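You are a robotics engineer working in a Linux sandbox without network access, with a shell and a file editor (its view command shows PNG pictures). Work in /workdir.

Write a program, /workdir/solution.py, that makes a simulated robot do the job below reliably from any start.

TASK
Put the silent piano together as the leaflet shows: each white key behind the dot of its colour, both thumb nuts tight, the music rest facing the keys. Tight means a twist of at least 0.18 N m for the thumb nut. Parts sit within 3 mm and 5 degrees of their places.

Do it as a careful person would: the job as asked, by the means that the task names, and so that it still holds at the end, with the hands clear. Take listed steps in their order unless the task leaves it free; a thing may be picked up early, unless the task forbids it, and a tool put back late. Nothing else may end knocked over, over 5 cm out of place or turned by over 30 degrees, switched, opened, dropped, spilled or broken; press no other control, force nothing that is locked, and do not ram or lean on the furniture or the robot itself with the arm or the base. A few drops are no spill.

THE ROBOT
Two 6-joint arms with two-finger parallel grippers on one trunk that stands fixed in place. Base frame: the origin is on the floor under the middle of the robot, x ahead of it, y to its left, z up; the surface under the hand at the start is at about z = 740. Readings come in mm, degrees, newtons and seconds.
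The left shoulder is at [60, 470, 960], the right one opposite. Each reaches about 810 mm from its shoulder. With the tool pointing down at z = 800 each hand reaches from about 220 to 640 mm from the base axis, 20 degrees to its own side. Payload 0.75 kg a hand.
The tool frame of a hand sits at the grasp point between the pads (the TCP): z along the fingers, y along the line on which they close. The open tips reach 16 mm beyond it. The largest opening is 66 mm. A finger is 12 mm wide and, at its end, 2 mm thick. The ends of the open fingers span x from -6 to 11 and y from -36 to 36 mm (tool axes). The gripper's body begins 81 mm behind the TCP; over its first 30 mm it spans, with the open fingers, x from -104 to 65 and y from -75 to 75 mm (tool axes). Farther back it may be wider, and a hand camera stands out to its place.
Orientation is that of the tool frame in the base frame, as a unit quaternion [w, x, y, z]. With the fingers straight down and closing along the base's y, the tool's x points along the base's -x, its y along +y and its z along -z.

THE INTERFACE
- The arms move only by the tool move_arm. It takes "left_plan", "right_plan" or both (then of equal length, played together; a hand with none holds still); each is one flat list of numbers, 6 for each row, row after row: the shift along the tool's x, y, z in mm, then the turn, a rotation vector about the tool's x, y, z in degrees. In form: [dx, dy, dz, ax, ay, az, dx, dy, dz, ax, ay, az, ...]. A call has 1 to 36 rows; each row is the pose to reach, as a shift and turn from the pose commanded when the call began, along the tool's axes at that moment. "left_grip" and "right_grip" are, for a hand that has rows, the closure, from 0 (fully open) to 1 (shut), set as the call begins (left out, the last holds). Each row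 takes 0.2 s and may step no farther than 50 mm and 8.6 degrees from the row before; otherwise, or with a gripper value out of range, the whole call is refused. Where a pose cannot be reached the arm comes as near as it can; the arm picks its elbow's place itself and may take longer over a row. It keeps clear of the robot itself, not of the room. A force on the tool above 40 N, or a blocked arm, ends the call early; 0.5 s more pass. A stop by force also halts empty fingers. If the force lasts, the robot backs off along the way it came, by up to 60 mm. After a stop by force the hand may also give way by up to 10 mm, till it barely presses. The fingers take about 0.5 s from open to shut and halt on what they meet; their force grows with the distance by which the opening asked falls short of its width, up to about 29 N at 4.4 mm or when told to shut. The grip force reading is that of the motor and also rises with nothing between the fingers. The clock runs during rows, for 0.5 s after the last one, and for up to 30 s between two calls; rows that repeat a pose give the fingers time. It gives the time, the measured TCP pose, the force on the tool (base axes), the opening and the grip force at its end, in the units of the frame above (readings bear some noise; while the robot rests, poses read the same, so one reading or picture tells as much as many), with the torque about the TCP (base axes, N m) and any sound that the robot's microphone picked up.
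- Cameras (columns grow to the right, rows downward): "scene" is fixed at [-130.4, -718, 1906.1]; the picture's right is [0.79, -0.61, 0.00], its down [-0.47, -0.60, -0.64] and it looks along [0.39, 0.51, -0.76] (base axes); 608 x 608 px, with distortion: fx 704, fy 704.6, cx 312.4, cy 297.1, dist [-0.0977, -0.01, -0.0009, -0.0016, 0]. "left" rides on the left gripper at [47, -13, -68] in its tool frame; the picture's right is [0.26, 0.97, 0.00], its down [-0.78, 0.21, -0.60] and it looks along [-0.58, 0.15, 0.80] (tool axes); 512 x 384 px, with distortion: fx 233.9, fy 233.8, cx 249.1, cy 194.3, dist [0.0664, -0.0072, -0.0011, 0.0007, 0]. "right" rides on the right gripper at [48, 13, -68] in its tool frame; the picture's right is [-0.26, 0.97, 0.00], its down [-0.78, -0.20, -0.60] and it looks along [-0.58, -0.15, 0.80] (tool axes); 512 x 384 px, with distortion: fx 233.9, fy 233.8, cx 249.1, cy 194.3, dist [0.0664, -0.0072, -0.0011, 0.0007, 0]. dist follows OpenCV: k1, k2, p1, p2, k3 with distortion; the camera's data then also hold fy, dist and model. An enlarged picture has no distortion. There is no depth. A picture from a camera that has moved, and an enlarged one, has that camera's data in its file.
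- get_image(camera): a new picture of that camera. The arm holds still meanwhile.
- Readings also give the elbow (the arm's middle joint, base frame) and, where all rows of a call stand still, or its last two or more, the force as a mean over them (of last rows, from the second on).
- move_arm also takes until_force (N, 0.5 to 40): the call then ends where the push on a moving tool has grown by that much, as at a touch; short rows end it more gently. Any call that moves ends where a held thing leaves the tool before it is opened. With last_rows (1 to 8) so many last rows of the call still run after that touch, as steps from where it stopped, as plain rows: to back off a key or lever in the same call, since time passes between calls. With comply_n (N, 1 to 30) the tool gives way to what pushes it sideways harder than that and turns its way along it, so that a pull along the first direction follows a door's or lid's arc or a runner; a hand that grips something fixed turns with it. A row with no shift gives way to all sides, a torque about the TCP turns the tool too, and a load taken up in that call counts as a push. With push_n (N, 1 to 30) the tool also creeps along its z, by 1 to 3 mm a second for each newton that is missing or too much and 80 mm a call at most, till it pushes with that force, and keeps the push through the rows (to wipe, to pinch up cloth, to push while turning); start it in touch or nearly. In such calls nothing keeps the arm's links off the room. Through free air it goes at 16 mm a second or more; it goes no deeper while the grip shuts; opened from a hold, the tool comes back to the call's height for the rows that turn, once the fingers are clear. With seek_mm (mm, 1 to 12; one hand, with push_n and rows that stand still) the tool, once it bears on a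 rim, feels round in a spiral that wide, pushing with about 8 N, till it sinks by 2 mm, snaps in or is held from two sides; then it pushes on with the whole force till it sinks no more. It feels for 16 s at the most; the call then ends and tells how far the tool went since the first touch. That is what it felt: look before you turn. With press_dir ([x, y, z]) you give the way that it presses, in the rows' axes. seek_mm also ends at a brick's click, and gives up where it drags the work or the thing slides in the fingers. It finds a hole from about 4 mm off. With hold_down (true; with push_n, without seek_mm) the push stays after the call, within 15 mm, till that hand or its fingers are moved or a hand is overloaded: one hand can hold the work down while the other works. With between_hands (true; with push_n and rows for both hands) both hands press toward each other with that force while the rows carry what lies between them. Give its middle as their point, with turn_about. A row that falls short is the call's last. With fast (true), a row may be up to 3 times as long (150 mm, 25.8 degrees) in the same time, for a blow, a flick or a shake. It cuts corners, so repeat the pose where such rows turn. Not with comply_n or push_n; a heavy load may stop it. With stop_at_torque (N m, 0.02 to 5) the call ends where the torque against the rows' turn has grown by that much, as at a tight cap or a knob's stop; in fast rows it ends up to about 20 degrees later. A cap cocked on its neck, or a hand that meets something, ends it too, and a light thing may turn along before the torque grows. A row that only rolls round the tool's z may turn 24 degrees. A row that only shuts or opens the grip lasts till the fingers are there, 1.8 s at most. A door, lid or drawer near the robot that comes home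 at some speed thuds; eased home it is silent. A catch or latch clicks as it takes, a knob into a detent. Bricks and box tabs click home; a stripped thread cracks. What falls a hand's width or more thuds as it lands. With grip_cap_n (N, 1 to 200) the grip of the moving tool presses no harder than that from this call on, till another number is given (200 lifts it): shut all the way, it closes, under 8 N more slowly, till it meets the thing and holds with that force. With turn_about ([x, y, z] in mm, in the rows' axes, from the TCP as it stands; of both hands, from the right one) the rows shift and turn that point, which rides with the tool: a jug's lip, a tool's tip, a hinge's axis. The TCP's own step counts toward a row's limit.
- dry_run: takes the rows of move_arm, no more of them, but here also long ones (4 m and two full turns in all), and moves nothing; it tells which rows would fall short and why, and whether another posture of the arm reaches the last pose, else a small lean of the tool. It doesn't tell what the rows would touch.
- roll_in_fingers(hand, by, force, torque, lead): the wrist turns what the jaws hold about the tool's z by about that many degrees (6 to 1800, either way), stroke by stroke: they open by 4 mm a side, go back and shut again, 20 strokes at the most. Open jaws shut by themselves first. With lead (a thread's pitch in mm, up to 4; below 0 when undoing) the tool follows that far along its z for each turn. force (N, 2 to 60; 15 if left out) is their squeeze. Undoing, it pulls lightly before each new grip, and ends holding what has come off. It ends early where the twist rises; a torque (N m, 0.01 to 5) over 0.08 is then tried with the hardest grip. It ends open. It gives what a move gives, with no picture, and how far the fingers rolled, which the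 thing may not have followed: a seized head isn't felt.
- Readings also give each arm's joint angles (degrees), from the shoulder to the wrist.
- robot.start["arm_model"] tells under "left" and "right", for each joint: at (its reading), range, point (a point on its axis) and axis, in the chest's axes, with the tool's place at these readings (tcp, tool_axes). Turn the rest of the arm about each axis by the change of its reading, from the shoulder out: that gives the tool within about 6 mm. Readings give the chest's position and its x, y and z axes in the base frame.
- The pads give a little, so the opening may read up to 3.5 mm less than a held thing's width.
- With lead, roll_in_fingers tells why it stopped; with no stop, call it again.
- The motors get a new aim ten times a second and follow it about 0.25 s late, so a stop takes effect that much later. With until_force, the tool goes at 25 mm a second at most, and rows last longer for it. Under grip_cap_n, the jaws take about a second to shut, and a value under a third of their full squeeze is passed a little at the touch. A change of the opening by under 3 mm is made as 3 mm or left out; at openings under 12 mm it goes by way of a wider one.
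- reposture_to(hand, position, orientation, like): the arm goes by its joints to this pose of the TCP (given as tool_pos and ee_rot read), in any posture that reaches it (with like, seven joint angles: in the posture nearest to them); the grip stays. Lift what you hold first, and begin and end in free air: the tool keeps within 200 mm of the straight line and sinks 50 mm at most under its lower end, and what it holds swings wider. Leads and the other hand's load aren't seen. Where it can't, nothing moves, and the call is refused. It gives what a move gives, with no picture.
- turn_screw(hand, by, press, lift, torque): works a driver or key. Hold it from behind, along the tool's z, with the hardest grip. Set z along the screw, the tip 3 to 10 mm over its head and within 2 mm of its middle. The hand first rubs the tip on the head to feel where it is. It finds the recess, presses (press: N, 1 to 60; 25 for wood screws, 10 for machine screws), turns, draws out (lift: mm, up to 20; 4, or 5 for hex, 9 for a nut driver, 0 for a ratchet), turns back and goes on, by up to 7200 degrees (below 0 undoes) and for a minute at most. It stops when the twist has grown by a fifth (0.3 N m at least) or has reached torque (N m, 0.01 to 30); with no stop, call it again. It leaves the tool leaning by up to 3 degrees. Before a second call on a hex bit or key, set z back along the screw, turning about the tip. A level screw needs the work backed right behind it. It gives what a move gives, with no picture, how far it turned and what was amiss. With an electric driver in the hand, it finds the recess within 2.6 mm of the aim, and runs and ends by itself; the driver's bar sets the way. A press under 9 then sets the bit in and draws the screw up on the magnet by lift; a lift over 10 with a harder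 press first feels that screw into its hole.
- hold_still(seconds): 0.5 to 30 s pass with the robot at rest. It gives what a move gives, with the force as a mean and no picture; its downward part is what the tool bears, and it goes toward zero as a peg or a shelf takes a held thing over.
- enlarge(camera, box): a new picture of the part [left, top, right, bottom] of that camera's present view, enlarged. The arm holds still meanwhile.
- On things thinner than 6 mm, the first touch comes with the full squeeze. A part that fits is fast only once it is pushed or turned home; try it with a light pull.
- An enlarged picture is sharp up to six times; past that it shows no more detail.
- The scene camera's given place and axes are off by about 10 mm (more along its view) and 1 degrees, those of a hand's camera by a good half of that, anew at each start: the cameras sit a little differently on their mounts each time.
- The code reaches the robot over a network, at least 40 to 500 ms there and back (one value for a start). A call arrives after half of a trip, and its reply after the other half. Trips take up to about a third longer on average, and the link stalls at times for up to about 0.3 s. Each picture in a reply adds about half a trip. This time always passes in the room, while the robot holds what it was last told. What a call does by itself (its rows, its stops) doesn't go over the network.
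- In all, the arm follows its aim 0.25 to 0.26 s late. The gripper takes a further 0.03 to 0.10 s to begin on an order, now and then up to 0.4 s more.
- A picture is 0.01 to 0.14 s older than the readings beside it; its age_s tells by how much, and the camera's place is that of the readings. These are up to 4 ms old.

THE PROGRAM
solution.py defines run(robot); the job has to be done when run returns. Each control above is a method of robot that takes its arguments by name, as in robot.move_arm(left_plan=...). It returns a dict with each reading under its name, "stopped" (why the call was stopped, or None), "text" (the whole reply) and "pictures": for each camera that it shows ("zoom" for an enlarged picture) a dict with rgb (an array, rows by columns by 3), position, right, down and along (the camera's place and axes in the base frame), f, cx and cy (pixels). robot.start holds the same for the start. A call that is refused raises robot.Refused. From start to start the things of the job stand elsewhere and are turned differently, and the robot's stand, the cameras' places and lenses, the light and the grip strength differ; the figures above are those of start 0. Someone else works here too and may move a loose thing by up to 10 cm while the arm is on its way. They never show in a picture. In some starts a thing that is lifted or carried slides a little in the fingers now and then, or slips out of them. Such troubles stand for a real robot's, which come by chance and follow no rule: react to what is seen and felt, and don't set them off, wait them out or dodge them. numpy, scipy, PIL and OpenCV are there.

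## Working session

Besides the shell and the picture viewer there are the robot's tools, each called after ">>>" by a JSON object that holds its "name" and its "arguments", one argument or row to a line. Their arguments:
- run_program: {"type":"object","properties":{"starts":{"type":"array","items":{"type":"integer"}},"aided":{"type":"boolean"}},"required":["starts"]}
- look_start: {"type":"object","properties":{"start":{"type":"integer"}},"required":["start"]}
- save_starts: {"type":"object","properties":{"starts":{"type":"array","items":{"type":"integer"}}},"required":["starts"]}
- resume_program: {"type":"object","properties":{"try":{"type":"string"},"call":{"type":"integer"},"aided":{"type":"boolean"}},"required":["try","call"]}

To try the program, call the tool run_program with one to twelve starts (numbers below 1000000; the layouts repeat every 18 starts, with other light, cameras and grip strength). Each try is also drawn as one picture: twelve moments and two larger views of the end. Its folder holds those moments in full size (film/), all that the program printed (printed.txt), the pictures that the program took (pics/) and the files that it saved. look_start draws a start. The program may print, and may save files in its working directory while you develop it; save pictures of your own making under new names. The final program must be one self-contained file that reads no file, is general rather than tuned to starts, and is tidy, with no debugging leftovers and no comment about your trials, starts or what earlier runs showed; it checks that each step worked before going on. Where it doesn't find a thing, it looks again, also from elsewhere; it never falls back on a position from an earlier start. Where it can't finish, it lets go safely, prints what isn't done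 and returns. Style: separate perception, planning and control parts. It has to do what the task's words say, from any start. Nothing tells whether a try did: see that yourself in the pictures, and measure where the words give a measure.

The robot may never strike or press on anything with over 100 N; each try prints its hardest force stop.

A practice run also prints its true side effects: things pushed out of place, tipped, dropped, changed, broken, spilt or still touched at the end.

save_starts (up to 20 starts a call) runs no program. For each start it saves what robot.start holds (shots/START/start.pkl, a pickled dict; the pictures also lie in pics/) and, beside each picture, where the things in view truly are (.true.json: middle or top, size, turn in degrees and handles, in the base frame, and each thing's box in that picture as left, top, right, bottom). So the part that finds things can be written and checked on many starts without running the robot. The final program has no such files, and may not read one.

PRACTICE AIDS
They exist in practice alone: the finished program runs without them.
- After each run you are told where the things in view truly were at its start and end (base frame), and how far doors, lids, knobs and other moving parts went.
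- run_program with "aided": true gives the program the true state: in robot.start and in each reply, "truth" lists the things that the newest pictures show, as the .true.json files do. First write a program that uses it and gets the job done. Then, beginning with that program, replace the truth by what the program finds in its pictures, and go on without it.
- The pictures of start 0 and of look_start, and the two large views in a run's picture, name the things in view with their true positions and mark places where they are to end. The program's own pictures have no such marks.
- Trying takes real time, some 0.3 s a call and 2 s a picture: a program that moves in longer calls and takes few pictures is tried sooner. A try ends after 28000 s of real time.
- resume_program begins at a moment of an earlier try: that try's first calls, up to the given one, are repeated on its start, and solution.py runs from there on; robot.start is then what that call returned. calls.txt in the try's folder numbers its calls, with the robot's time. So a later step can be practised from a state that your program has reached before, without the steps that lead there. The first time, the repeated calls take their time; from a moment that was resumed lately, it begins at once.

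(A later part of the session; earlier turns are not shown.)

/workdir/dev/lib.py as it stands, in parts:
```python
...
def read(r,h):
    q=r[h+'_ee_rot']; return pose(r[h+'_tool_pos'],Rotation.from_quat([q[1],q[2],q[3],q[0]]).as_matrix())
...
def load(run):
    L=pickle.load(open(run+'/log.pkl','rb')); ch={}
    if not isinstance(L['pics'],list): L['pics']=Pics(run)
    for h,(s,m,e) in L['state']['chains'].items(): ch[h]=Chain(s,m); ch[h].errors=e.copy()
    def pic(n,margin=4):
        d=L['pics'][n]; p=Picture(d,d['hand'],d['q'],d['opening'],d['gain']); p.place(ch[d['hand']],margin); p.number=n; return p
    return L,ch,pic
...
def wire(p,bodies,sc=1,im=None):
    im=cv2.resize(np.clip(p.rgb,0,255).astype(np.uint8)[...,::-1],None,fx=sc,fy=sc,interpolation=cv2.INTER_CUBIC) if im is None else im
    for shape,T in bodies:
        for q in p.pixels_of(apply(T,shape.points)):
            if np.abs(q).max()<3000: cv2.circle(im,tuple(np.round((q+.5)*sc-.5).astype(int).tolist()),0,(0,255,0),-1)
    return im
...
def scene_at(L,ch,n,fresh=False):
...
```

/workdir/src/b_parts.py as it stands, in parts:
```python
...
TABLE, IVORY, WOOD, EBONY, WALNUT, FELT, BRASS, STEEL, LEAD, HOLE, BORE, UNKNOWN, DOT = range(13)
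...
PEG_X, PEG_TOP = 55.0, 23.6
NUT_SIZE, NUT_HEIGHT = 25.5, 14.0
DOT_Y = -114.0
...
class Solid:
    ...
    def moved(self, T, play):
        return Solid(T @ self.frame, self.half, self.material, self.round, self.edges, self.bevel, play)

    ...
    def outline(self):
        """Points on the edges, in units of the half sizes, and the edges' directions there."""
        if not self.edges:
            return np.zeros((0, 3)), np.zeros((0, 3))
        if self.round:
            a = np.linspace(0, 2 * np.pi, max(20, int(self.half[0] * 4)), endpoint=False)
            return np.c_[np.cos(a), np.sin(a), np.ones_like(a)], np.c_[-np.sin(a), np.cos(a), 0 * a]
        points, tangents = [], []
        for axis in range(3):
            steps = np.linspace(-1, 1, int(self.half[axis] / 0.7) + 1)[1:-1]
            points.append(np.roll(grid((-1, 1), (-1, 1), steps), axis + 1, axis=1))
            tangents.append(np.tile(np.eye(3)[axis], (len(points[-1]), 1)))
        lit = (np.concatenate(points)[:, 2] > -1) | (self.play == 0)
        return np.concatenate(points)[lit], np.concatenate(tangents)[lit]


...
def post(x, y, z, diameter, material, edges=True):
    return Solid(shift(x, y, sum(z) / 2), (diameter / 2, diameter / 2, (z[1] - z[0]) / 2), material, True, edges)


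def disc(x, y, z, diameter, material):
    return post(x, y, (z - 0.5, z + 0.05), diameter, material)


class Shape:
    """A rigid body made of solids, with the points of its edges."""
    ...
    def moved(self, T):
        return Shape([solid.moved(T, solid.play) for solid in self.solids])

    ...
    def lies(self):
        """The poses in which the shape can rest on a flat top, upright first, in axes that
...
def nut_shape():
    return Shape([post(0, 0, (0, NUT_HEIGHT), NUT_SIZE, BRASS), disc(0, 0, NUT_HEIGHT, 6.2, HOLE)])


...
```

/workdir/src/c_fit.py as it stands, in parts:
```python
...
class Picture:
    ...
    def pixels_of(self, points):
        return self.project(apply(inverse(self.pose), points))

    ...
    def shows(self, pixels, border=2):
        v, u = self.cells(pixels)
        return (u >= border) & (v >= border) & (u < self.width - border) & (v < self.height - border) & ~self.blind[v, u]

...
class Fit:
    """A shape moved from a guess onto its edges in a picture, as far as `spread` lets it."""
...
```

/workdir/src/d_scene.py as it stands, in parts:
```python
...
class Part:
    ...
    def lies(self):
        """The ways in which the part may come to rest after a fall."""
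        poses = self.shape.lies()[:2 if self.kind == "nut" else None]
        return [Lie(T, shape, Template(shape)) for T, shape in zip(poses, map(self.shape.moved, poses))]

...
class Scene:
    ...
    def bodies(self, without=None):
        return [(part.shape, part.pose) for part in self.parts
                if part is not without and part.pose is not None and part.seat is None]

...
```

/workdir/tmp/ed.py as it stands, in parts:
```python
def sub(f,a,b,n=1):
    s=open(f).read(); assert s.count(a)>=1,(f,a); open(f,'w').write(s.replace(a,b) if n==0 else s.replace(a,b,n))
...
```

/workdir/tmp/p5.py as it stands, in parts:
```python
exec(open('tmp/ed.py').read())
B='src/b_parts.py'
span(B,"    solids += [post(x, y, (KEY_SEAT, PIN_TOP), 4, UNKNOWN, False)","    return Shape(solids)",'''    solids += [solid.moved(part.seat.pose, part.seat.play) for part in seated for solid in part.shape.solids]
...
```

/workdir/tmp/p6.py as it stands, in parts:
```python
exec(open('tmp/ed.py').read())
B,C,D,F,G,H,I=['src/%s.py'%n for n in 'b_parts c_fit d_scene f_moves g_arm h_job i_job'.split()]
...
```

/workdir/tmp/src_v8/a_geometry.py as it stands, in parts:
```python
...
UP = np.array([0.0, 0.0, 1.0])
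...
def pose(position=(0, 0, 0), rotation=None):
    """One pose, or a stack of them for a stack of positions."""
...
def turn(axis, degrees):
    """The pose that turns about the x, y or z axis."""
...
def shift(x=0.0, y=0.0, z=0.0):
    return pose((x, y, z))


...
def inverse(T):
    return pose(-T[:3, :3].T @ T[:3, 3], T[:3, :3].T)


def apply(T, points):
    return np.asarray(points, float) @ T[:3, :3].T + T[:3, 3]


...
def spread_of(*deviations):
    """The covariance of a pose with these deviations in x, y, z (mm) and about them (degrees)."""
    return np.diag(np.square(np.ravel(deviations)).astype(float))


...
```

View /workdir/tmp/v.png

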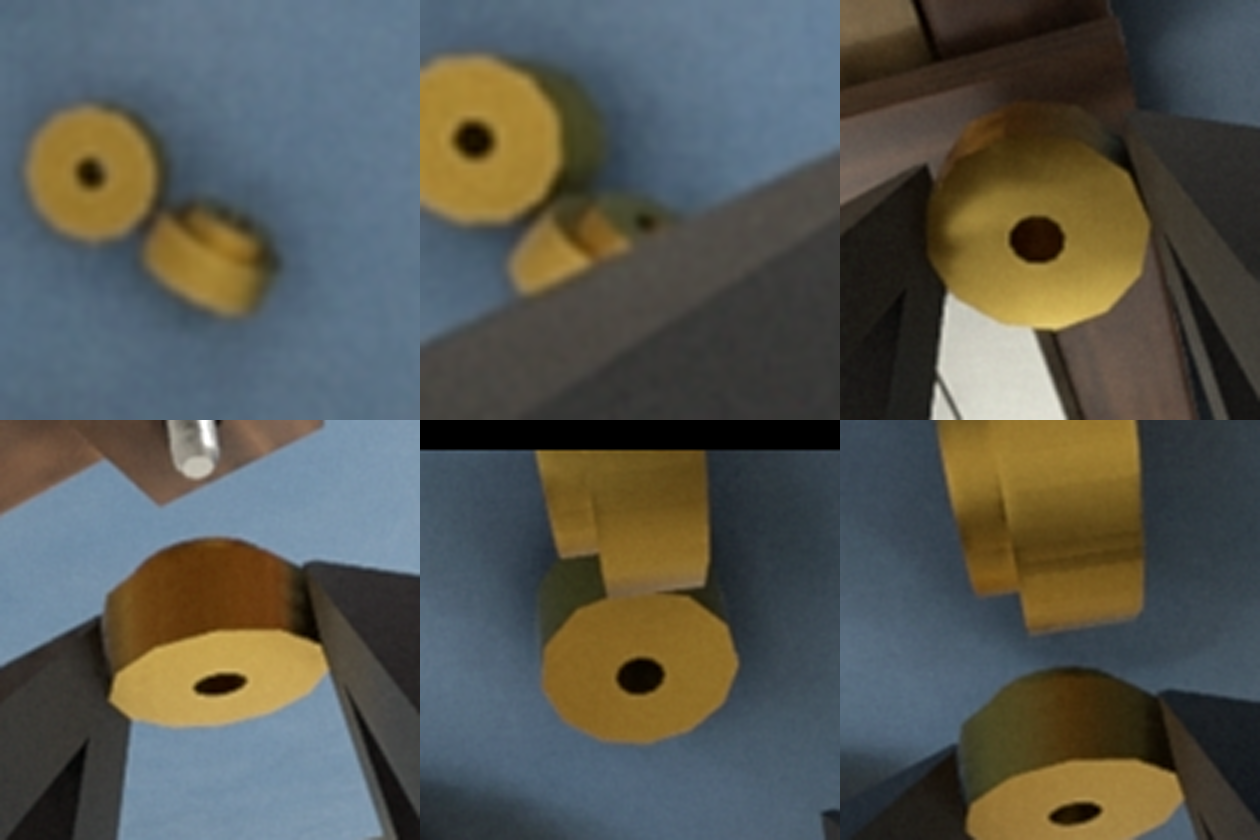

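```bash
cd /workdir && sed -n 215,374p src/c_fit.py; sed -n 1,94p src/c_fit.py
```

```text
        """Batches of all poses on the table, at places for which `wanted` holds and that show the right colours."""
        xs, ys = np.arange(170, 860, self.step), np.arange(-760, 760, self.step)
        places = grid(xs, ys, [TABLE_Z])
        odds = picture.odds()[(slice(None), *picture.cells(picture.pixels_of(places + 14 * UP)))]
        likely, near = np.ones(len(places), bool), np.ones((int(40 / self.step) | 1,) * 2, np.uint8)
        for kind in self.around_origin:
            likely &= cv2.dilate((odds[kind] > 0.3).reshape(len(xs), len(ys)).astype(np.uint8), near).ravel() > 0
        places = places[likely][wanted(places[likely])]
        for start in range(0, len(places), 100):
            yield (self.turns + pose(places[start:start + 100])[:, None] - np.eye(4)).reshape(-1, 4, 4)

    def candidates(self, picture, batches, limit):
        """The best distinct poses among some batches of them."""
        def best(poses):
            return poses[np.argsort(-self.score(picture, poses, 48))[:1500]]

        poses = np.zeros((0, 4, 4))
        for batch in batches:
            poses = np.concatenate([poses if len(poses) < 5000 else best(poses), batch[self.score(picture, batch, 15) > 0.1]])
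        poses = best(poses)
        scores, found = self.score(picture, poses), []
        while len(found) < limit and len(poses) and scores.max() > 0.18:
            best = poses[scores.argmax()]
            found.append(best)
            apart = np.linalg.norm(poses[:, :3, 3] - best[:3, 3], axis=1) > 20
            scores[~apart & (poses[:, :3, 0] @ best[:3, 0] > 0)] = -1
        return found


class Edges:
    """The points of one body's edges that a picture should show, with the colours on both sides."""

    def __init__(self, picture, shape, T, others):
        to_camera = inverse(picture.pose) @ T
        points = apply(to_camera, shape.points)
        pixels = picture.project(points)
        along = picture.project(points + 0.05 * shape.tangents @ to_camera[:3, :3].T) - pixels
        normals = unit(along[:, ::-1] * [1, -1])
        scale = picture.f / np.maximum(points[:, 2], 1.0)
        keep = (np.arange(len(points)) % 2 == 0) | (scale > 1.8)
        keep &= (points[:, 2] > 20) & picture.shows(pixels + 3 * normals) & picture.shows(pixels - 3 * normals)
        ids = np.nonzero(keep & (np.linalg.norm(along, axis=1) > 0.02 * scale) & (shape.sizes * scale > 5))[0]
        probes = pixels[ids, None] + np.array([-2.5, -0.4, 0.4, 2.5])[:, None] * normals[ids, None]
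        hits = cast([(shape, T)] + others, picture.pose[:3, 3], picture.rays(probes).reshape(-1, 3))
        depth, material, upward, owner = (values.reshape(-1, 4) for values in hits)
        ahead, slack = points[ids, 2, None] - depth[:, 1:3], 0.5 + 3.0 / scale[ids, None]
        seen = (ahead < slack).all(1) & ((np.abs(ahead) < slack) & (owner[:, 1:3] == 0)).any(1)
        colours = COLOURS[material] * (0.5 + 0.5 * np.clip(upward, 0, 1))[..., None]
        for shiny in (EBONY, BRASS):
            tops = (material == shiny) & (upward > 0.8) & (owner == 0)
            if tops[:, ::3].sum() > 8:
                colours[tops] = np.median(picture.smooth[picture.cells(probes[:, ::3][tops[:, ::3]])], axis=0)
        steps = np.linalg.norm(np.diff(tone(colours), axis=1), axis=2)
        plain = np.maximum(steps[:, 0], steps[:, 2]) < 0.45 * steps[:, 1]
        across = unit(np.cross(shape.tangents[ids], shape.points[ids] - inverse(to_camera)[:3, 3]))
        jut = (shape.outward[ids] * across).sum(1)
        good = seen & plain & (steps[:, 1] > 0.2) & (material != UNKNOWN).all(1) & (material[:, 1:3] != EBONY).any(1)
        crease, sharp = material[:, 1] == material[:, 2], shape.bevels[ids] < 0.7
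        good &= np.where(crease, sharp & (scale[ids] < 1.5), sharp | (np.abs(jut) >= 1))
        inset = across * (np.sign(jut) * np.maximum(np.abs(jut) - 1, 0) * shape.bevels[ids])[:, None]
        self.picture, self.ids = picture, ids[good]
        self.points, self.normals = shape.points[self.ids] - inset[good], normals[self.ids]
        self.colours, self.across = colours[good][:, 1:3], across[good]
        self.slack = np.clip(shape.plays[self.ids] * scale[self.ids], 1.0, 7.0)
        self.found = self.targets = None

    def weights(self):
        """How much each channel of tone counts: hue tells little in the dark, and brightness little in shadows."""
        hue = np.clip((self.colours.mean(2).min(1) - 15) / 50, 0.1, 1.0)
        hue_step = hue * np.linalg.norm(np.diff(tone(self.colours), axis=1)[:, 0, :2], axis=1)
        return np.c_[hue, hue, np.maximum(1 / (1 + (hue_step / 0.4) ** 2), 0.4)]

    def search(self, T, reach):
        """Find each point's edge within `reach` pixels, or a little more than its slack, of where the pose puts it."""
        picture, side = self.picture, 4
        pixels = picture.pixels_of(apply(T, self.points))
        reach = np.maximum(reach, 1.5 * self.slack)[:, None]
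        steps = np.arange(-round(2 * reach.max()) - side, round(2 * reach.max()) + side + 1) * 0.5
        probes = pixels[:, None] + steps[:, None] * self.normals[:, None]
        profile = picture.sample(probes)
        weights = self.weights()[:, None]
        tones, wanted = tone(profile) * weights, tone(self.colours) * weights
        before, after, step = tones[:, :-2 * side], tones[:, 2 * side:], wanted[:, 1] - wanted[:, 0]
        amount = ((after - before) * step[:, None]).sum(2) / (step ** 2).sum(1)[:, None]
        likeness = (unit(after - before) * unit(step)[:, None]).sum(2)
        oddness = np.minimum(np.linalg.norm(before - wanted[:, :1], axis=2), 1.0) \
            + np.minimum(np.linalg.norm(after - wanted[:, 1:], axis=2), 1.0)
        slope = ((profile[:, side + 1:-side + 1] - profile[:, side - 1:-side - 1])
                 * unit(profile[:, 2 * side:] - profile[:, :-2 * side])).sum(2)
        peak = np.zeros_like(slope, bool)
        peak[:, 1:-1] = (slope[:, 1:-1] >= slope[:, :-2]) & (slope[:, 1:-1] > slope[:, 2:]) & (slope[:, 1:-1] > 1.5)
        shown = picture.shows(probes, 1)
        usable = peak & (amount > 0.3) & (likeness > 0.6) & shown[:, :-2 * side] & shown[:, 2 * side:]
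        usable &= np.abs(steps[side:-side]) < reach
        score = np.minimum(amount, 1.0) - 0.7 * oddness - 0.4 * np.abs(steps[side:-side]) / reach
        best = np.clip(np.where(usable, score, -9).argmax(1), 1, slope.shape[1] - 2)
        rows = np.arange(len(best))
        a, b, c = slope[rows, best - 1], slope[rows, best], slope[rows, best + 1]
        offset = steps[best + side] + 0.25 * (a - c) / np.minimum(a - 2 * b + c, -1e-6)
        self.found = usable[rows, best]
        self.targets = (pixels + offset[:, None] * self.normals)[self.found]

    def misses(self, T):
        """How far (pixels) each found edge lies from where the pose puts it, and how that changes with it."""
        to_camera = inverse(self.picture.pose) @ T
        points, normals = self.points[self.found], self.normals[self.found]
        seen = apply(to_camera, points)
        misses = ((self.picture.project(seen) - self.targets) * normals).sum(1)
        slopes = np.c_[normals, -(normals * seen[:, :2]).sum(1) / seen[:, 2]] * self.picture.f / seen[:, 2:]
        slopes = slopes @ to_camera[:3, :3]
        return misses, np.c_[slopes, np.cross(points, slopes) * np.radians(1)]


class Fit:
    """A shape moved from a guess onto its edges in a picture, as far as `spread` lets it."""

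    def __init__(self, picture, shape, guess, spread, others, start=None, reaches=(5.0, 3.0, 1.5)):
        self.pose, self.spread = guess if start is None else start, spread
        self.share, self.count, self.pinned, self.prior = 0.0, 0, False, 1.0
        stiffness = np.linalg.inv(spread)
        for reach in reaches:
            self.edges = Edges(picture, shape, self.pose, others)
            if len(self.edges.ids) < 10:
                return
            self.edges.search(self.pose, reach)
            slack = self.edges.slack[self.edges.found]
            for width in np.geomspace(reach / 2, max(reach / 5, 0.5), 5):
                misses, slopes = self.edges.misses(self.pose)
                weights = 0.5 / slack ** 2 / (1 + (misses / np.maximum(width, slack / 2)) ** 2) ** 1.5
                self.information, self.gradient = slopes.T @ (slopes * weights[:, None]), slopes.T @ (weights * misses)
                self.spread = np.linalg.inv(self.information + stiffness)
                step = -self.spread @ (self.gradient + stiffness @ to_vector(inverse(guess) @ self.pose))
                self.pose = self.pose @ from_vector(step)
                self.gradient = self.gradient + self.information @ step
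        on_edge = np.zeros(len(self.edges.ids), bool)
        on_edge[self.edges.found] = np.abs(misses) < slack
        groups = [on_edge[np.abs(self.edges.across[:, axis]) > 0.5] for axis in np.argsort(np.abs(self.pose[2, :3]))[:2]]
        self.count, self.pinned = int(on_edge.sum()), min(group.sum() for group in groups) >= 5
        self.share = min([on_edge.mean()] + [group.mean() + 0.15 for group in groups if len(group) >= 8])

    def merit(self):
        return self.count * self.share * self.prior

    def credit(self):
        """The merit for choosing among different ways of lying, which show different numbers of edges."""
        return self.merit() * self.share ** 2


def dot_colour(picture, T):
    """Which dot a white key at about this pose carries; None if its head doesn't show."""
    pixels = picture.pixels_of(apply(T, grid(np.arange(-10.0, 11), DOT_Y + np.arange(-8.0, 9), [KEY_HEIGHT])))
    if not picture.shows(pixels).all():
        return None
    tones = tone(picture.smooth[picture.cells(pixels)])
    hues = tones[:, :2] - np.median(tones[tones[:, 2] >= np.percentile(tones[:, 2], 85), :2], axis=0)
    hues = hues[(np.linalg.norm(hues, axis=1) > 0.09) & (np.linalg.norm(tones - tone(COLOURS[TABLE]), axis=1) > 0.1)]
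    if len(hues) < 60:
        return None
    votes = np.bincount((unit(hues) @ unit(tone(COLOURS[DOT:])[:, :2]).T).argmax(1), minlength=8)
    return int(votes.argmax()) if votes.max() > 0.5 * len(hues) else None


# ======================================================================
# Perception: pictures, and finding a shape in one
# ======================================================================

def tone(rgb):
    """Colour as two log ratios and a log brightness, each scaled by how much it tells."""
    logs = np.log(np.maximum(rgb, 0) + np.float32(10))
    r, g, b = logs[..., 0], logs[..., 1], logs[..., 2]
    return np.stack([(r - b) * 0.8, (2 * g - r - b) * 0.7, (r + g + b) * 0.2], axis=-1)


def table_colour(rgb):
    """The colour of the lit table top in a raw picture, or None if little of it shows."""
    pixels = cv2.blur(np.asarray(rgb, np.float32), (5, 5))[::4, ::4].reshape(-1, 3)
    tones = tone(pixels)
    pixels = pixels[(tones[:, 0] < -0.1) & (np.abs(tones[:, 1]) < 0.15) & (tones[:, 2] > 2.5)]
    if len(pixels) < 600:
        return None
    return np.median(pixels[pixels.sum(1) >= np.percentile(pixels.sum(1), 40)], axis=0)


class Picture:
    """An undistorted picture from a hand's camera; `pose` takes camera axes to the base frame."""

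    LOOKS = {TABLE: [COLOURS[TABLE] * k for k in (0.55, 0.8, 1.1)],
             IVORY: [COLOURS[IVORY] * k for k in (0.8, 1.05)],
             WOOD: [COLOURS[WOOD] * k for k in (0.6, 0.8, 1.05)],
             EBONY: [COLOURS[EBONY] * k for k in (0.45, 0.8, 1.3, 2.0)],
             WALNUT: [COLOURS[WALNUT] * k for k in (0.6, 0.85, 1.1)] + [(122, 108, 98)],
             FELT: [COLOURS[FELT] * k for k in (0.75, 1.05)],
             BRASS: [(95, 78, 32), (135, 112, 48), (185, 155, 70), (225, 205, 125), (235, 225, 170)]}

    def __init__(self, data, hand, q, opening, gain):
        self.hand, self.q, self.opening = hand, q, opening
        self.rgb = np.asarray(data["rgb"], np.float32) * np.float32(gain)
        self.smooth = cv2.GaussianBlur(self.rgb, (0, 0), 0.8)
        self.f = float(data["f"])
        self.centre = np.array([data["cx"], data["cy"]], float)
        self.height, self.width = self.rgb.shape[:2]
        self.pose = self.blind = self._odds = None

    def place(self, chain, margin):
        """Take the camera's pose from the arm's kinematics and blank out the fingers."""
        self.pose = chain.camera(self.q)
        mask = np.zeros((self.height, self.width), np.uint8)
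        for corners in finger_corners(self.opening) + carriage_corners(self.opening):
            pixels = self.project(apply(inverse(chain.camera_in_tool()), corners))
            cv2.fillConvexPoly(mask, cv2.convexHull(np.clip(pixels, -9000, 9000).astype(np.int32)), 1)
        self.blind = cv2.dilate(mask, np.ones((2 * margin + 1,) * 2, np.uint8)) > 0
        self._odds = None

    def odds(self):
        """For each material a map of how much a pixel looks like it: +1 to -1, and 0 where hidden."""
        if self._odds is None:
            tones = tone(self.smooth)
            a, b, c = np.moveaxis(tones, 2, 0).copy()
            squares = [np.min([(a - x) ** 2 + (b - y) ** 2 + (c - z) ** 2 for x, y, z in tone(np.float32(looks))], axis=0)
                       for looks in self.LOOKS.values()]
            self._odds = np.clip(1.9 - 10 * np.sqrt(squares), -1, 1) * ~self.blind
            self._odds[:, [0, -1]] = self._odds[:, :, [0, -1]] = 0
        return self._odds

    def table_only(self):
        """A light copy that only tells where the table shows."""
        light = copy(self)
        light.rgb, light.smooth, light._odds = None, None, np.float16(self.odds()[:TABLE + 1])
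        return light

    def news(self, bodies):
        """A copy in which what known bodies explain counts for little, and in which they count as table."""
        pixels = grid(np.arange(0.5, self.height, 2), np.arange(0.5, self.width, 2))[:, ::-1]
        expected = np.uint8(cast(bodies, self.pose[:3, 3], self.rays(pixels))[1]).reshape(self.height // 2, -1)
        expected = expected.repeat(2, 0).repeat(2, 1)
        news = copy(self)
        news._odds = odds = self.odds().copy()
        odds[TABLE] = np.take_along_axis(odds, np.minimum(expected, BRASS)[None], 0)[0] * (expected <= BRASS)
        for material in range(IVORY, BRASS + 1):
            known = cv2.dilate(np.uint8(expected == material), np.ones((3, 3), np.uint8)) > 0
            odds[material, known] = np.minimum(odds[material, known], 0.25)
        return news

    def project(self, points):
        """Pixels of points given in the camera's axes."""
        return points[..., :2] / np.maximum(points[..., 2:], 1e-3) * self.f + self.centre

    def pixels_of(self, points):
        return self.project(apply(inverse(self.pose), points))

    def rays(self, pixels):
        """Directions in the base frame, scaled to unit depth."""
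        flat = (pixels - self.centre) / self.f
        return np.concatenate([flat, np.ones_like(flat[..., :1])], axis=-1) @ self.pose[:3, :3].T
```

```bash
cd /workdir && cp -r src tmp/src_v9 && cat > tmp/p7.py <<'E'
exec(open('tmp/ed.py').read())
f='src/b_parts.py'
sub(f,'NUT_SIZE, NUT_HEIGHT = 25.5, 14.0','NUT_SIZE, NUT_HEIGHT, COLLAR_SIZE, COLLAR_HEIGHT = 25.5, 14.0, 18.0, 4.2')
sub(f,'''    return Shape([post(0, 0, (0, NUT_HEIGHT), NUT_SIZE, BRASS), disc(0, 0, NUT_HEIGHT, 6.2, HOLE)])
''','''    """A knurled head on a collar."""
    under = [post(0, 0, (-NUT_HEIGHT, -COLLAR_HEIGHT), NUT_SIZE, BRASS), post(0, 0, (-COLLAR_HEIGHT, 0), COLLAR_SIZE, BRASS),
             disc(0, 0, 0, 6.2, HOLE)]
    return Shape([post(0, 0, (COLLAR_HEIGHT, NUT_HEIGHT), NUT_SIZE, BRASS), disc(0, 0, NUT_HEIGHT, 6.2, HOLE)]
                 + [solid.moved(turn("x", 180), 0.0) for solid in under])
''')
E
python3 tmp/p7.py; cat tmp/ed.py; cat > tmp/z2.py <<'E'
exec(open('/workdir/dev/lib.py').read())
L,ch,pic=load('runs/017_start35'); ims=[]
sh=nut_shape(); print([ (T[2,:3].round(2),T[:3,3].round(1)) for T in sh.lies()])
lie=sh.lies()[1]
best=None
for n in (168,169,164,162):
    p=pic(n); sc=scene_at(L,ch,n); nut=[q for q in sc.parts if q.kind=='nut' and q.pose is None][0]
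    if best is None:
        fits=[Fit(p,sh,shift(x,y,740)@turn('z',a)@lie,spread_of(4,1,4,1,8,1),sc.bodies(),None,(10.,8.,4.,2.,1.5)) for x in (446,449,452) for y in(-403,-400,-397) for a in range(0,360,20)]
        best=max(fits,key=Fit.merit); print(best.pose.round(2),best.count,best.share)
    f=Fit(p,sh,best.pose,spread_of(2,1,2,1,3,1),sc.bodies(),None,(4.,2.,1.5)); print(n,f.count,f.share,f.pinned,len(f.edges.ids))
    im=wire(p,[(sh,f.pose)],6); w=300 if n>165 else 150; c=np.round(6*p.pixels_of(apply(f.pose,(0,0,7)))).astype(int)
    im=np.pad(im,((400,400),(400,400),(0,0)))[c[1]+400-w:c[1]+400+w,c[0]+400-w:c[0]+400+w]; ims.append(cv2.resize(im,(600,600)))
cv2.imwrite('tmp/v.png',np.vstack([np.hstack(ims[:2]),np.hstack(ims[2:])]))
E
python3 tmp/z2.py
```

```text
def sub(f,a,b,n=1):
    s=open(f).read(); assert s.count(a)>=1,(f,a); open(f,'w').write(s.replace(a,b) if n==0 else s.replace(a,b,n))
def span(f,a,b,new):
    s=open(f).read(); i=s.index(a); j=len(s) if b is None else s.index(b,i+1); open(f,'w').write(s[:i]+new+s[j:])
[(array([-0.,  0.,  1.]), array([0. , 0. , 0.1])), (array([-0., -1., -0.]), array([ 0. , -8.4, 12.8])), (array([-0., -0., -1.]), array([ 0.,  0., 14.])), (array([-0.,  1., -0.]), array([ 0. ,  8.4, 12.8]))]
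[[   0.59    0.     -0.81  457.49]
 [   0.81   -0.      0.59 -405.71]
 [   0.     -1.     -0.    752.69]
 [   0.      0.      0.      1.  ]] 9 0.9
168 9 0.9 False 10
169 15 0.5555555555555556 False 27
164 12 0.631578947368421 False 19
162 0 0.0 False 0
```

View /workdir/tmp/v.png

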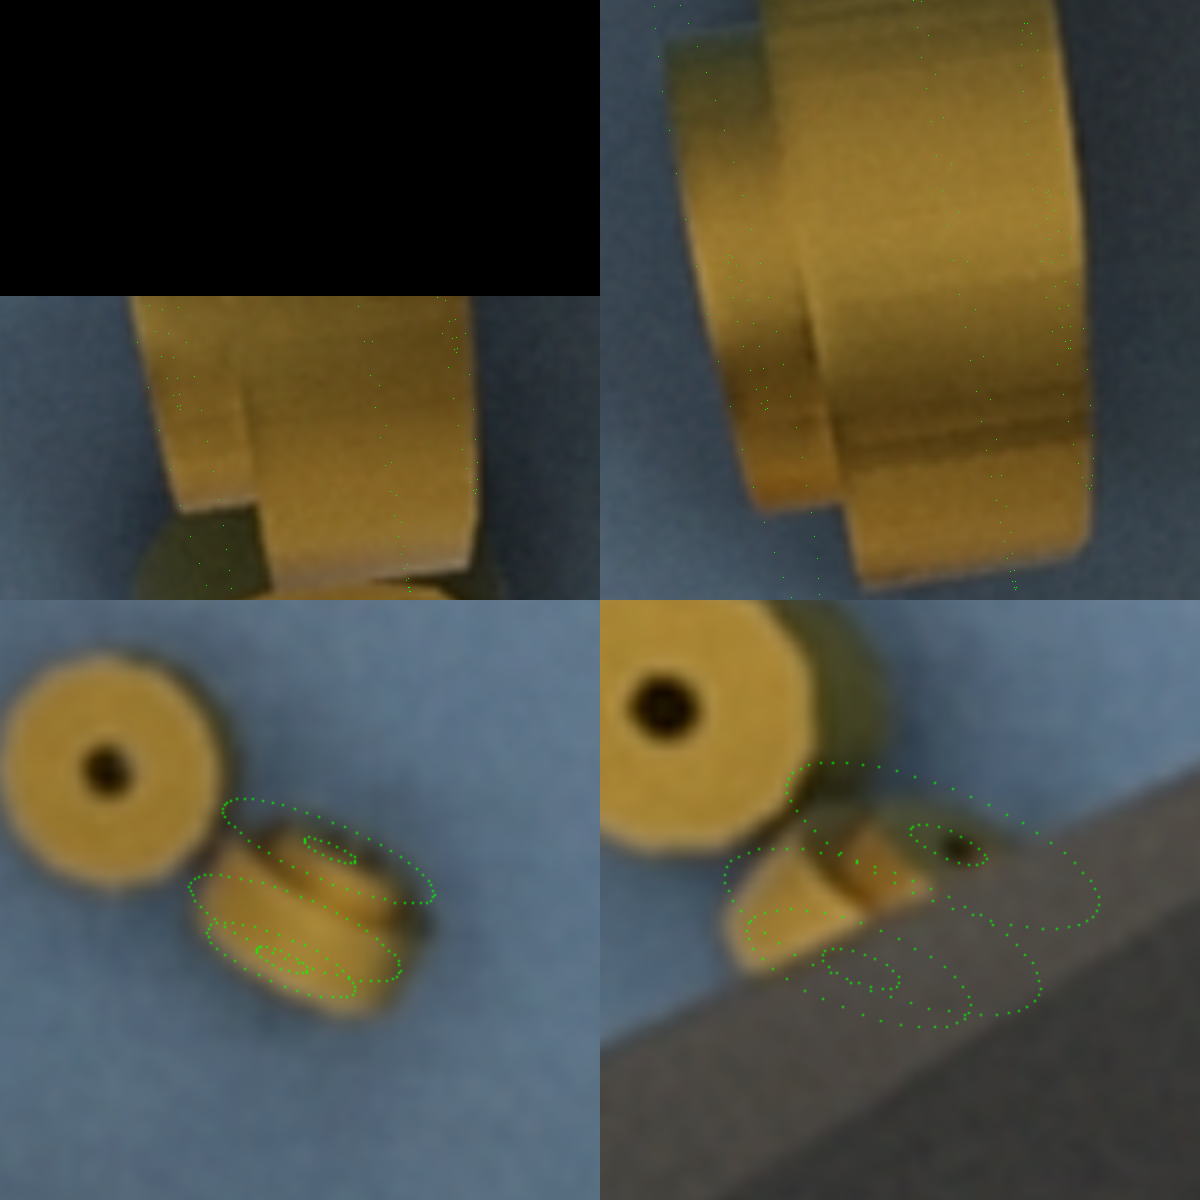

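```bash
cd /workdir && cat > tmp/p8.py <<'E'
exec(open('tmp/ed.py').read())
f='src/b_parts.py'
sub(f,'''            return np.c_[np.cos(a), np.sin(a), np.ones_like(a)], np.c_[-np.sin(a), np.cos(a), 0 * a]
''','''            heights = np.r_[1, np.linspace(-1, 1, int(self.half[2] * 1.6) + 1)[1:-1] if self.half[0] > 5 else []]
            return (np.concatenate([np.c_[np.cos(a), np.sin(a), z + 0 * a] for z in heights]),
                    np.concatenate([np.c_[-np.sin(a), np.cos(a), 0 * a], np.tile(UP, (len(a) * (len(heights) - 1), 1))]))
''')
sub(f,'''    under = [post(0, 0, (-NUT_HEIGHT, -COLLAR_HEIGHT), NUT_SIZE, BRASS), post''','''    under = [post(0, 0, (-COLLAR_HEIGHT - 0.5, -COLLAR_HEIGHT), NUT_SIZE, BRASS), post''')
E
python3 tmp/p8.py; sed -i 's/for x in (446,449,452) for y in(-403,-400,-397)/for x in (444,448,452) for y in(-403,-399,-395)/' tmp/z2.py; python3 tmp/z2.py
```

```text
[(array([0., 0., 1.]), array([0., 0., 0.])), (array([ 0., -1.,  0.]), array([ 0. , -7.7, 12.8])), (array([-0., -0., -1.]), array([ 0.,  0., 14.])), (array([-0.,  1., -0.]), array([ 0. ,  7.7, 12.8]))]
[[   0.59    0.     -0.81  457.49]
 [   0.81   -0.      0.59 -405.71]
 [   0.     -1.     -0.    752.69]
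 [   0.      0.      0.      1.  ]] 9 0.9
168 9 0.9 False 10
169 15 0.5172413793103449 False 29
164 25 0.78125 True 32
162 0 0.0 False 0
```

View /workdir/tmp/v.png

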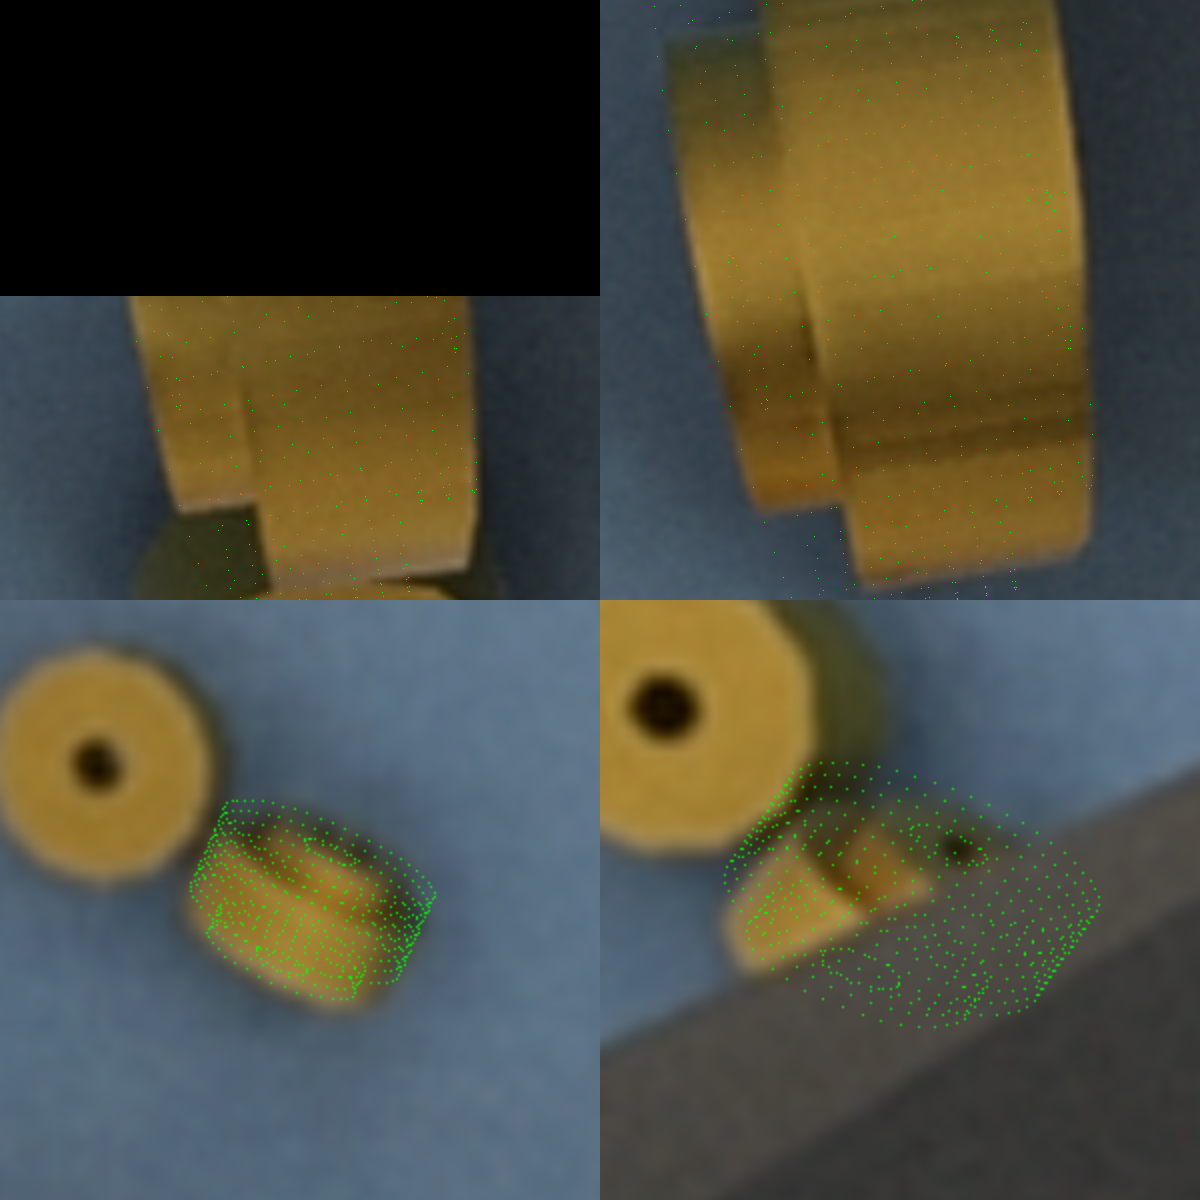

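```bash
cd /workdir && sed -i 's/        poses = self.shape.lies()\[:2 if self.kind == "nut" else None\]/        poses = self.shape.lies()/' src/d_scene.py && K=5 python3 tmp/f4.py 017_start35:164 017_start35:169 017_start35:162 2>&1 | tail -20; python3 - <<'E'
exec(open('/workdir/dev/lib.py').read())
L,ch,pic=load('runs/017_start35')
for n in range(162,266):
    p=pic(n); u=p.pixels_of(np.array([448.,-399,752]))
    d=apply(inverse(p.pose),np.array([448.,-399,752]))
    if d[2]>0 and p.shows(u,10): print(n,u.round(),round(np.linalg.norm(d)),end='; ')
E
```

```text
017_start35:164 thumb nut 4.0s FOUND [ 447. -395.  753.] [-0.  1.  0.]
    31 0.94 True ov 0.00 news 0.68 raw 0.68 [1.] [ 447. -395.  753.] [-0.  1.  0.]
    30 0.91 True ov 0.00 news 0.68 raw 0.68 [1.] [ 448. -395.  753.] [0. 1. 0.]
    31 0.94 True ov 0.00 news 0.68 raw 0.68 [1.] [ 448. -395.  752.] [0. 1. 0.]
    27 0.93 True ov 0.00 news 0.74 raw 0.74 [1.] [ 448. -395.  753.] [-0. -1.  0.]
    26 0.93 True ov 0.00 news 0.71 raw 0.71 [1.] [ 460. -404.  753.] [ 0. -1. -0.]
017_start35:169 thumb nut 3.2s none
    5 0.08 False ov 0.00 news 0.18 raw 0.18 [0.33] [ 377. -389.  753.] [-0.  1. -0.]
    1 0.02 False ov 0.00 news 0.05 raw 0.05 [1.] [ 457. -400.  740.] [-0.  0.  1.]
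    1 0.02 False ov 0.00 news 0.17 raw 0.17 [1.] [ 454. -400.  754.] [ 0.  0. -1.]
    1 0.02 False ov 0.00 news 0.00 raw 0.00 [0.07] [ 354. -392.  753.] [-0.  1. -0.]
    0 0.00 False ov 0.39 news 0.00 raw 0.00 [0.] [ 343. -399.  740.] [0. 0. 1.]
017_start35:162 thumb nut 4.4s none
    9 0.20 False ov 0.00 news -0.99 raw -0.99 [1.] [ 534. -209.  801.] [-0.  0.  1.]
    8 0.20 False ov 0.00 news -0.99 raw -0.99 [1.] [ 534. -209.  803.] [-0.  0.  1.]
    8 0.15 False ov 0.00 news -0.99 raw -0.99 [1.] [ 534. -209.  798.] [-0.  0.  1.]
    2 0.05 False ov 0.00 news 0.45 raw 0.45 [1.] [556. -81. 803.] [ 0.7 -0.7 -0. ]
    2 0.04 False ov 0.00 news 0.40 raw 0.40 [1.] [ 569. -108.  804.] [ 0.8  0.6 -0. ]
mem 211
164 [216. 187.] 334; 169 [217.  61.] 76; 235 [231. 190.] 306; 257 [383.  82.] 440; 258 [348. 220.] 367; 265 [298.  56.] 354; 
```

View /workdir/tmp/v.png

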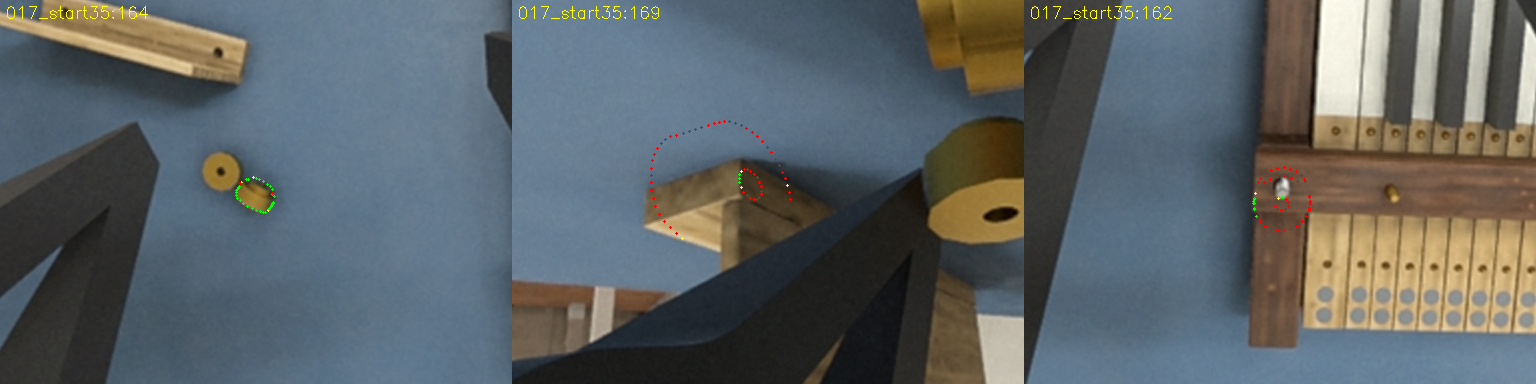

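```bash
cd /workdir && K=2 python3 tmp/f4.py 017_start35:235 017_start35:257 017_start35:258 017_start35:265 2>&1 | tail -20; cat tmp/n1.py; cat tmp/r1.py
```

```text
017_start35:235 thumb nut 3.6s hint
    25 0.61 True ov 0.00 news 0.72 raw 0.72 [1.] [ 447. -395.  753.] [-0. -1. -0.]
    24 0.59 True ov 0.00 news 0.74 raw 0.74 [1.] [ 448. -396.  753.] [0. 1. 0.]
017_start35:257 thumb nut 3.0s none
    38 0.69 True ov 0.00 news 0.14 raw 0.14 [1.] [ 455. -404.  740.] [0. 0. 1.]
    41 0.71 True ov 0.00 news -0.11 raw -0.11 [1.] [ 455. -407.  754.] [ 0. -0. -1.]
017_start35:258 thumb nut 3.0s FOUND [ 447. -396.  753.] [-0.  1.  0.]
    27 0.82 True ov 0.00 news 0.50 raw 0.50 [1.] [ 447. -396.  753.] [-0.  1.  0.]
    26 0.79 True ov 0.00 news 0.55 raw 0.55 [1.] [ 448. -396.  753.] [-0.  1.  0.]
017_start35:265 thumb nut 2.8s FOUND [ 447. -395.  753.] [ 0. -1.  0.]
    33 0.80 True ov 0.00 news 0.41 raw 0.41 [1.] [ 447. -395.  753.] [-0. -1.  0.]
    34 0.83 True ov 0.00 news 0.40 raw 0.40 [1.] [ 447. -395.  753.] [ 0. -1.  0.]
mem 222
exec(open('/workdir/dev/lib.py').read())
import re; PIN_SHOULDER=float(os.environ.get("PS",PIN_SHOULDER))
rng=np.random.default_rng(0); R=[]
for run in sorted(glob.glob('runs/017_*'))[int(sys.argv[1])::2]:
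    if '35' in run or '23' in run: continue
    L,ch,pic=load(run); N=open(run+'/notes.txt').read().split('\n')
    for i,l in enumerate(N):
        if '  on stud' not in l: continue
        n=int(re.search(r'pic (\d+)',N[i-1]).group(1))
        try: p=pic(n); sc=scene_at(L,ch,n); nxt=L['pics'][n+1]['parts']
        except Exception: continue
        tool=ch[p.hand].tool(p.q); nut=min([q for q in sc.parts if q.kind=='nut' and q.seat is None and q.pose is not None],key=lambda q:gap(q.pose,tool)[0])
        sc.measure_hold(p,nut); B0=sc.bed.pose; seat=min([s for s in sc.seats if s.kind=='nut'],key=lambda s:gap(B0@s.pose,nut.pose)[0]); o=[]
        for d in ((0,0),(1.5,1.5),(-1.5,-1.5),(1.5,-1.5),(-1.5,1.5)):
            g=level(B0)@shift(*d); f=sc.close_fit(p,sc.bed,g,sc.AT_REST); o.append(np.r_[apply(inverse(f.pose@seat.pose)@nut.pose,(0,0,0)),f.share,f.count])
        o=np.array(o); R.append(o); print(run[-7:],n,o.mean(0),o[:,:3].std(0))
R=np.array(R); R[...,2]-=6.5; print('rms',np.sqrt((R[...,:3]**2).mean((0,1))),'mean',R.mean((0,1)))
# regression: find_again / confirm against truth
exec(open('/workdir/dev/lib.py').read())
import re
mode=sys.argv[1]
def judge(P,T,truth):
    if T is None: return 'none'
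    if not truth or P.kind=='nut': return 'nut %s'%T[:3,3].round()
    c=apply(T,P.shape.middle); ts=[t for t in truth if t['name'][:3]==P.name[:3] and t['name'][-3:]==P.name[-3:]]
    if not ts: return 'no truth'
    t=min(ts,key=lambda t:np.linalg.norm(c-t['centre'])); dz=c[2]-t['centre'][2]; dl=lean_of(T)-t.get('tilt',0)
    return ('ok  ' if abs(dz)<5 and abs(dl)<15 else 'BAD ')+'dz %.0f lean %.0f/%.0f'%(dz,lean_of(T),t.get('tilt',0))
for run in sys.argv[2:]:
    if not os.path.exists(run+'/log.pkl'): continue
    txt=open(run+'/notes.txt').read(); L,ch,pic=load(run)
    if mode=='f':
        for name,n in sorted(set(re.findall(r'find_again (\w+ \w+) pic (\d+)',txt)),key=lambda x:int(x[1]))[:7]:
            n=int(n); sc=scene_at(L,ch,n); sc.hints=[]; Ps=[q for q in sc.missing() if q.name==name and q.last_pose is not None]
            if not Ps or sc.bed.pose is None: continue
            P=Ps[0]; sc.find_again(pic(n),P); print(run[5:],n,name,judge(P,P.pose,L['pics'][n].get('truth')),'hint' if sc.hints else '',flush=True)
    else:
        for name,xy,n in re.findall(r'FETCH (\w+ \w+) [^\n]*rescue[^\n]* at \[([^\]]*)\][^\n]*\n(?:[^\n]*move_arm[^\n]*\n)*[^\n]*confirm \w+ \w+ pic (\d+)',txt)[:6]:
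            n=int(n); sc=scene_at(L,ch,n); xy=np.array(xy.split(),float); P=min([q for q in sc.parts if q.name==name and q.pose is not None],key=lambda q:np.linalg.norm(q.pose[:2,3]-xy)); tr=L['pics'][n].get('truth'); b=judge(P,P.pose,tr)
            try: sc.confirm(pic(n),P)
            except Trouble: pass
            print(run[5:],n,name,b,'->',judge(P,P.pose,tr),flush=True)
```

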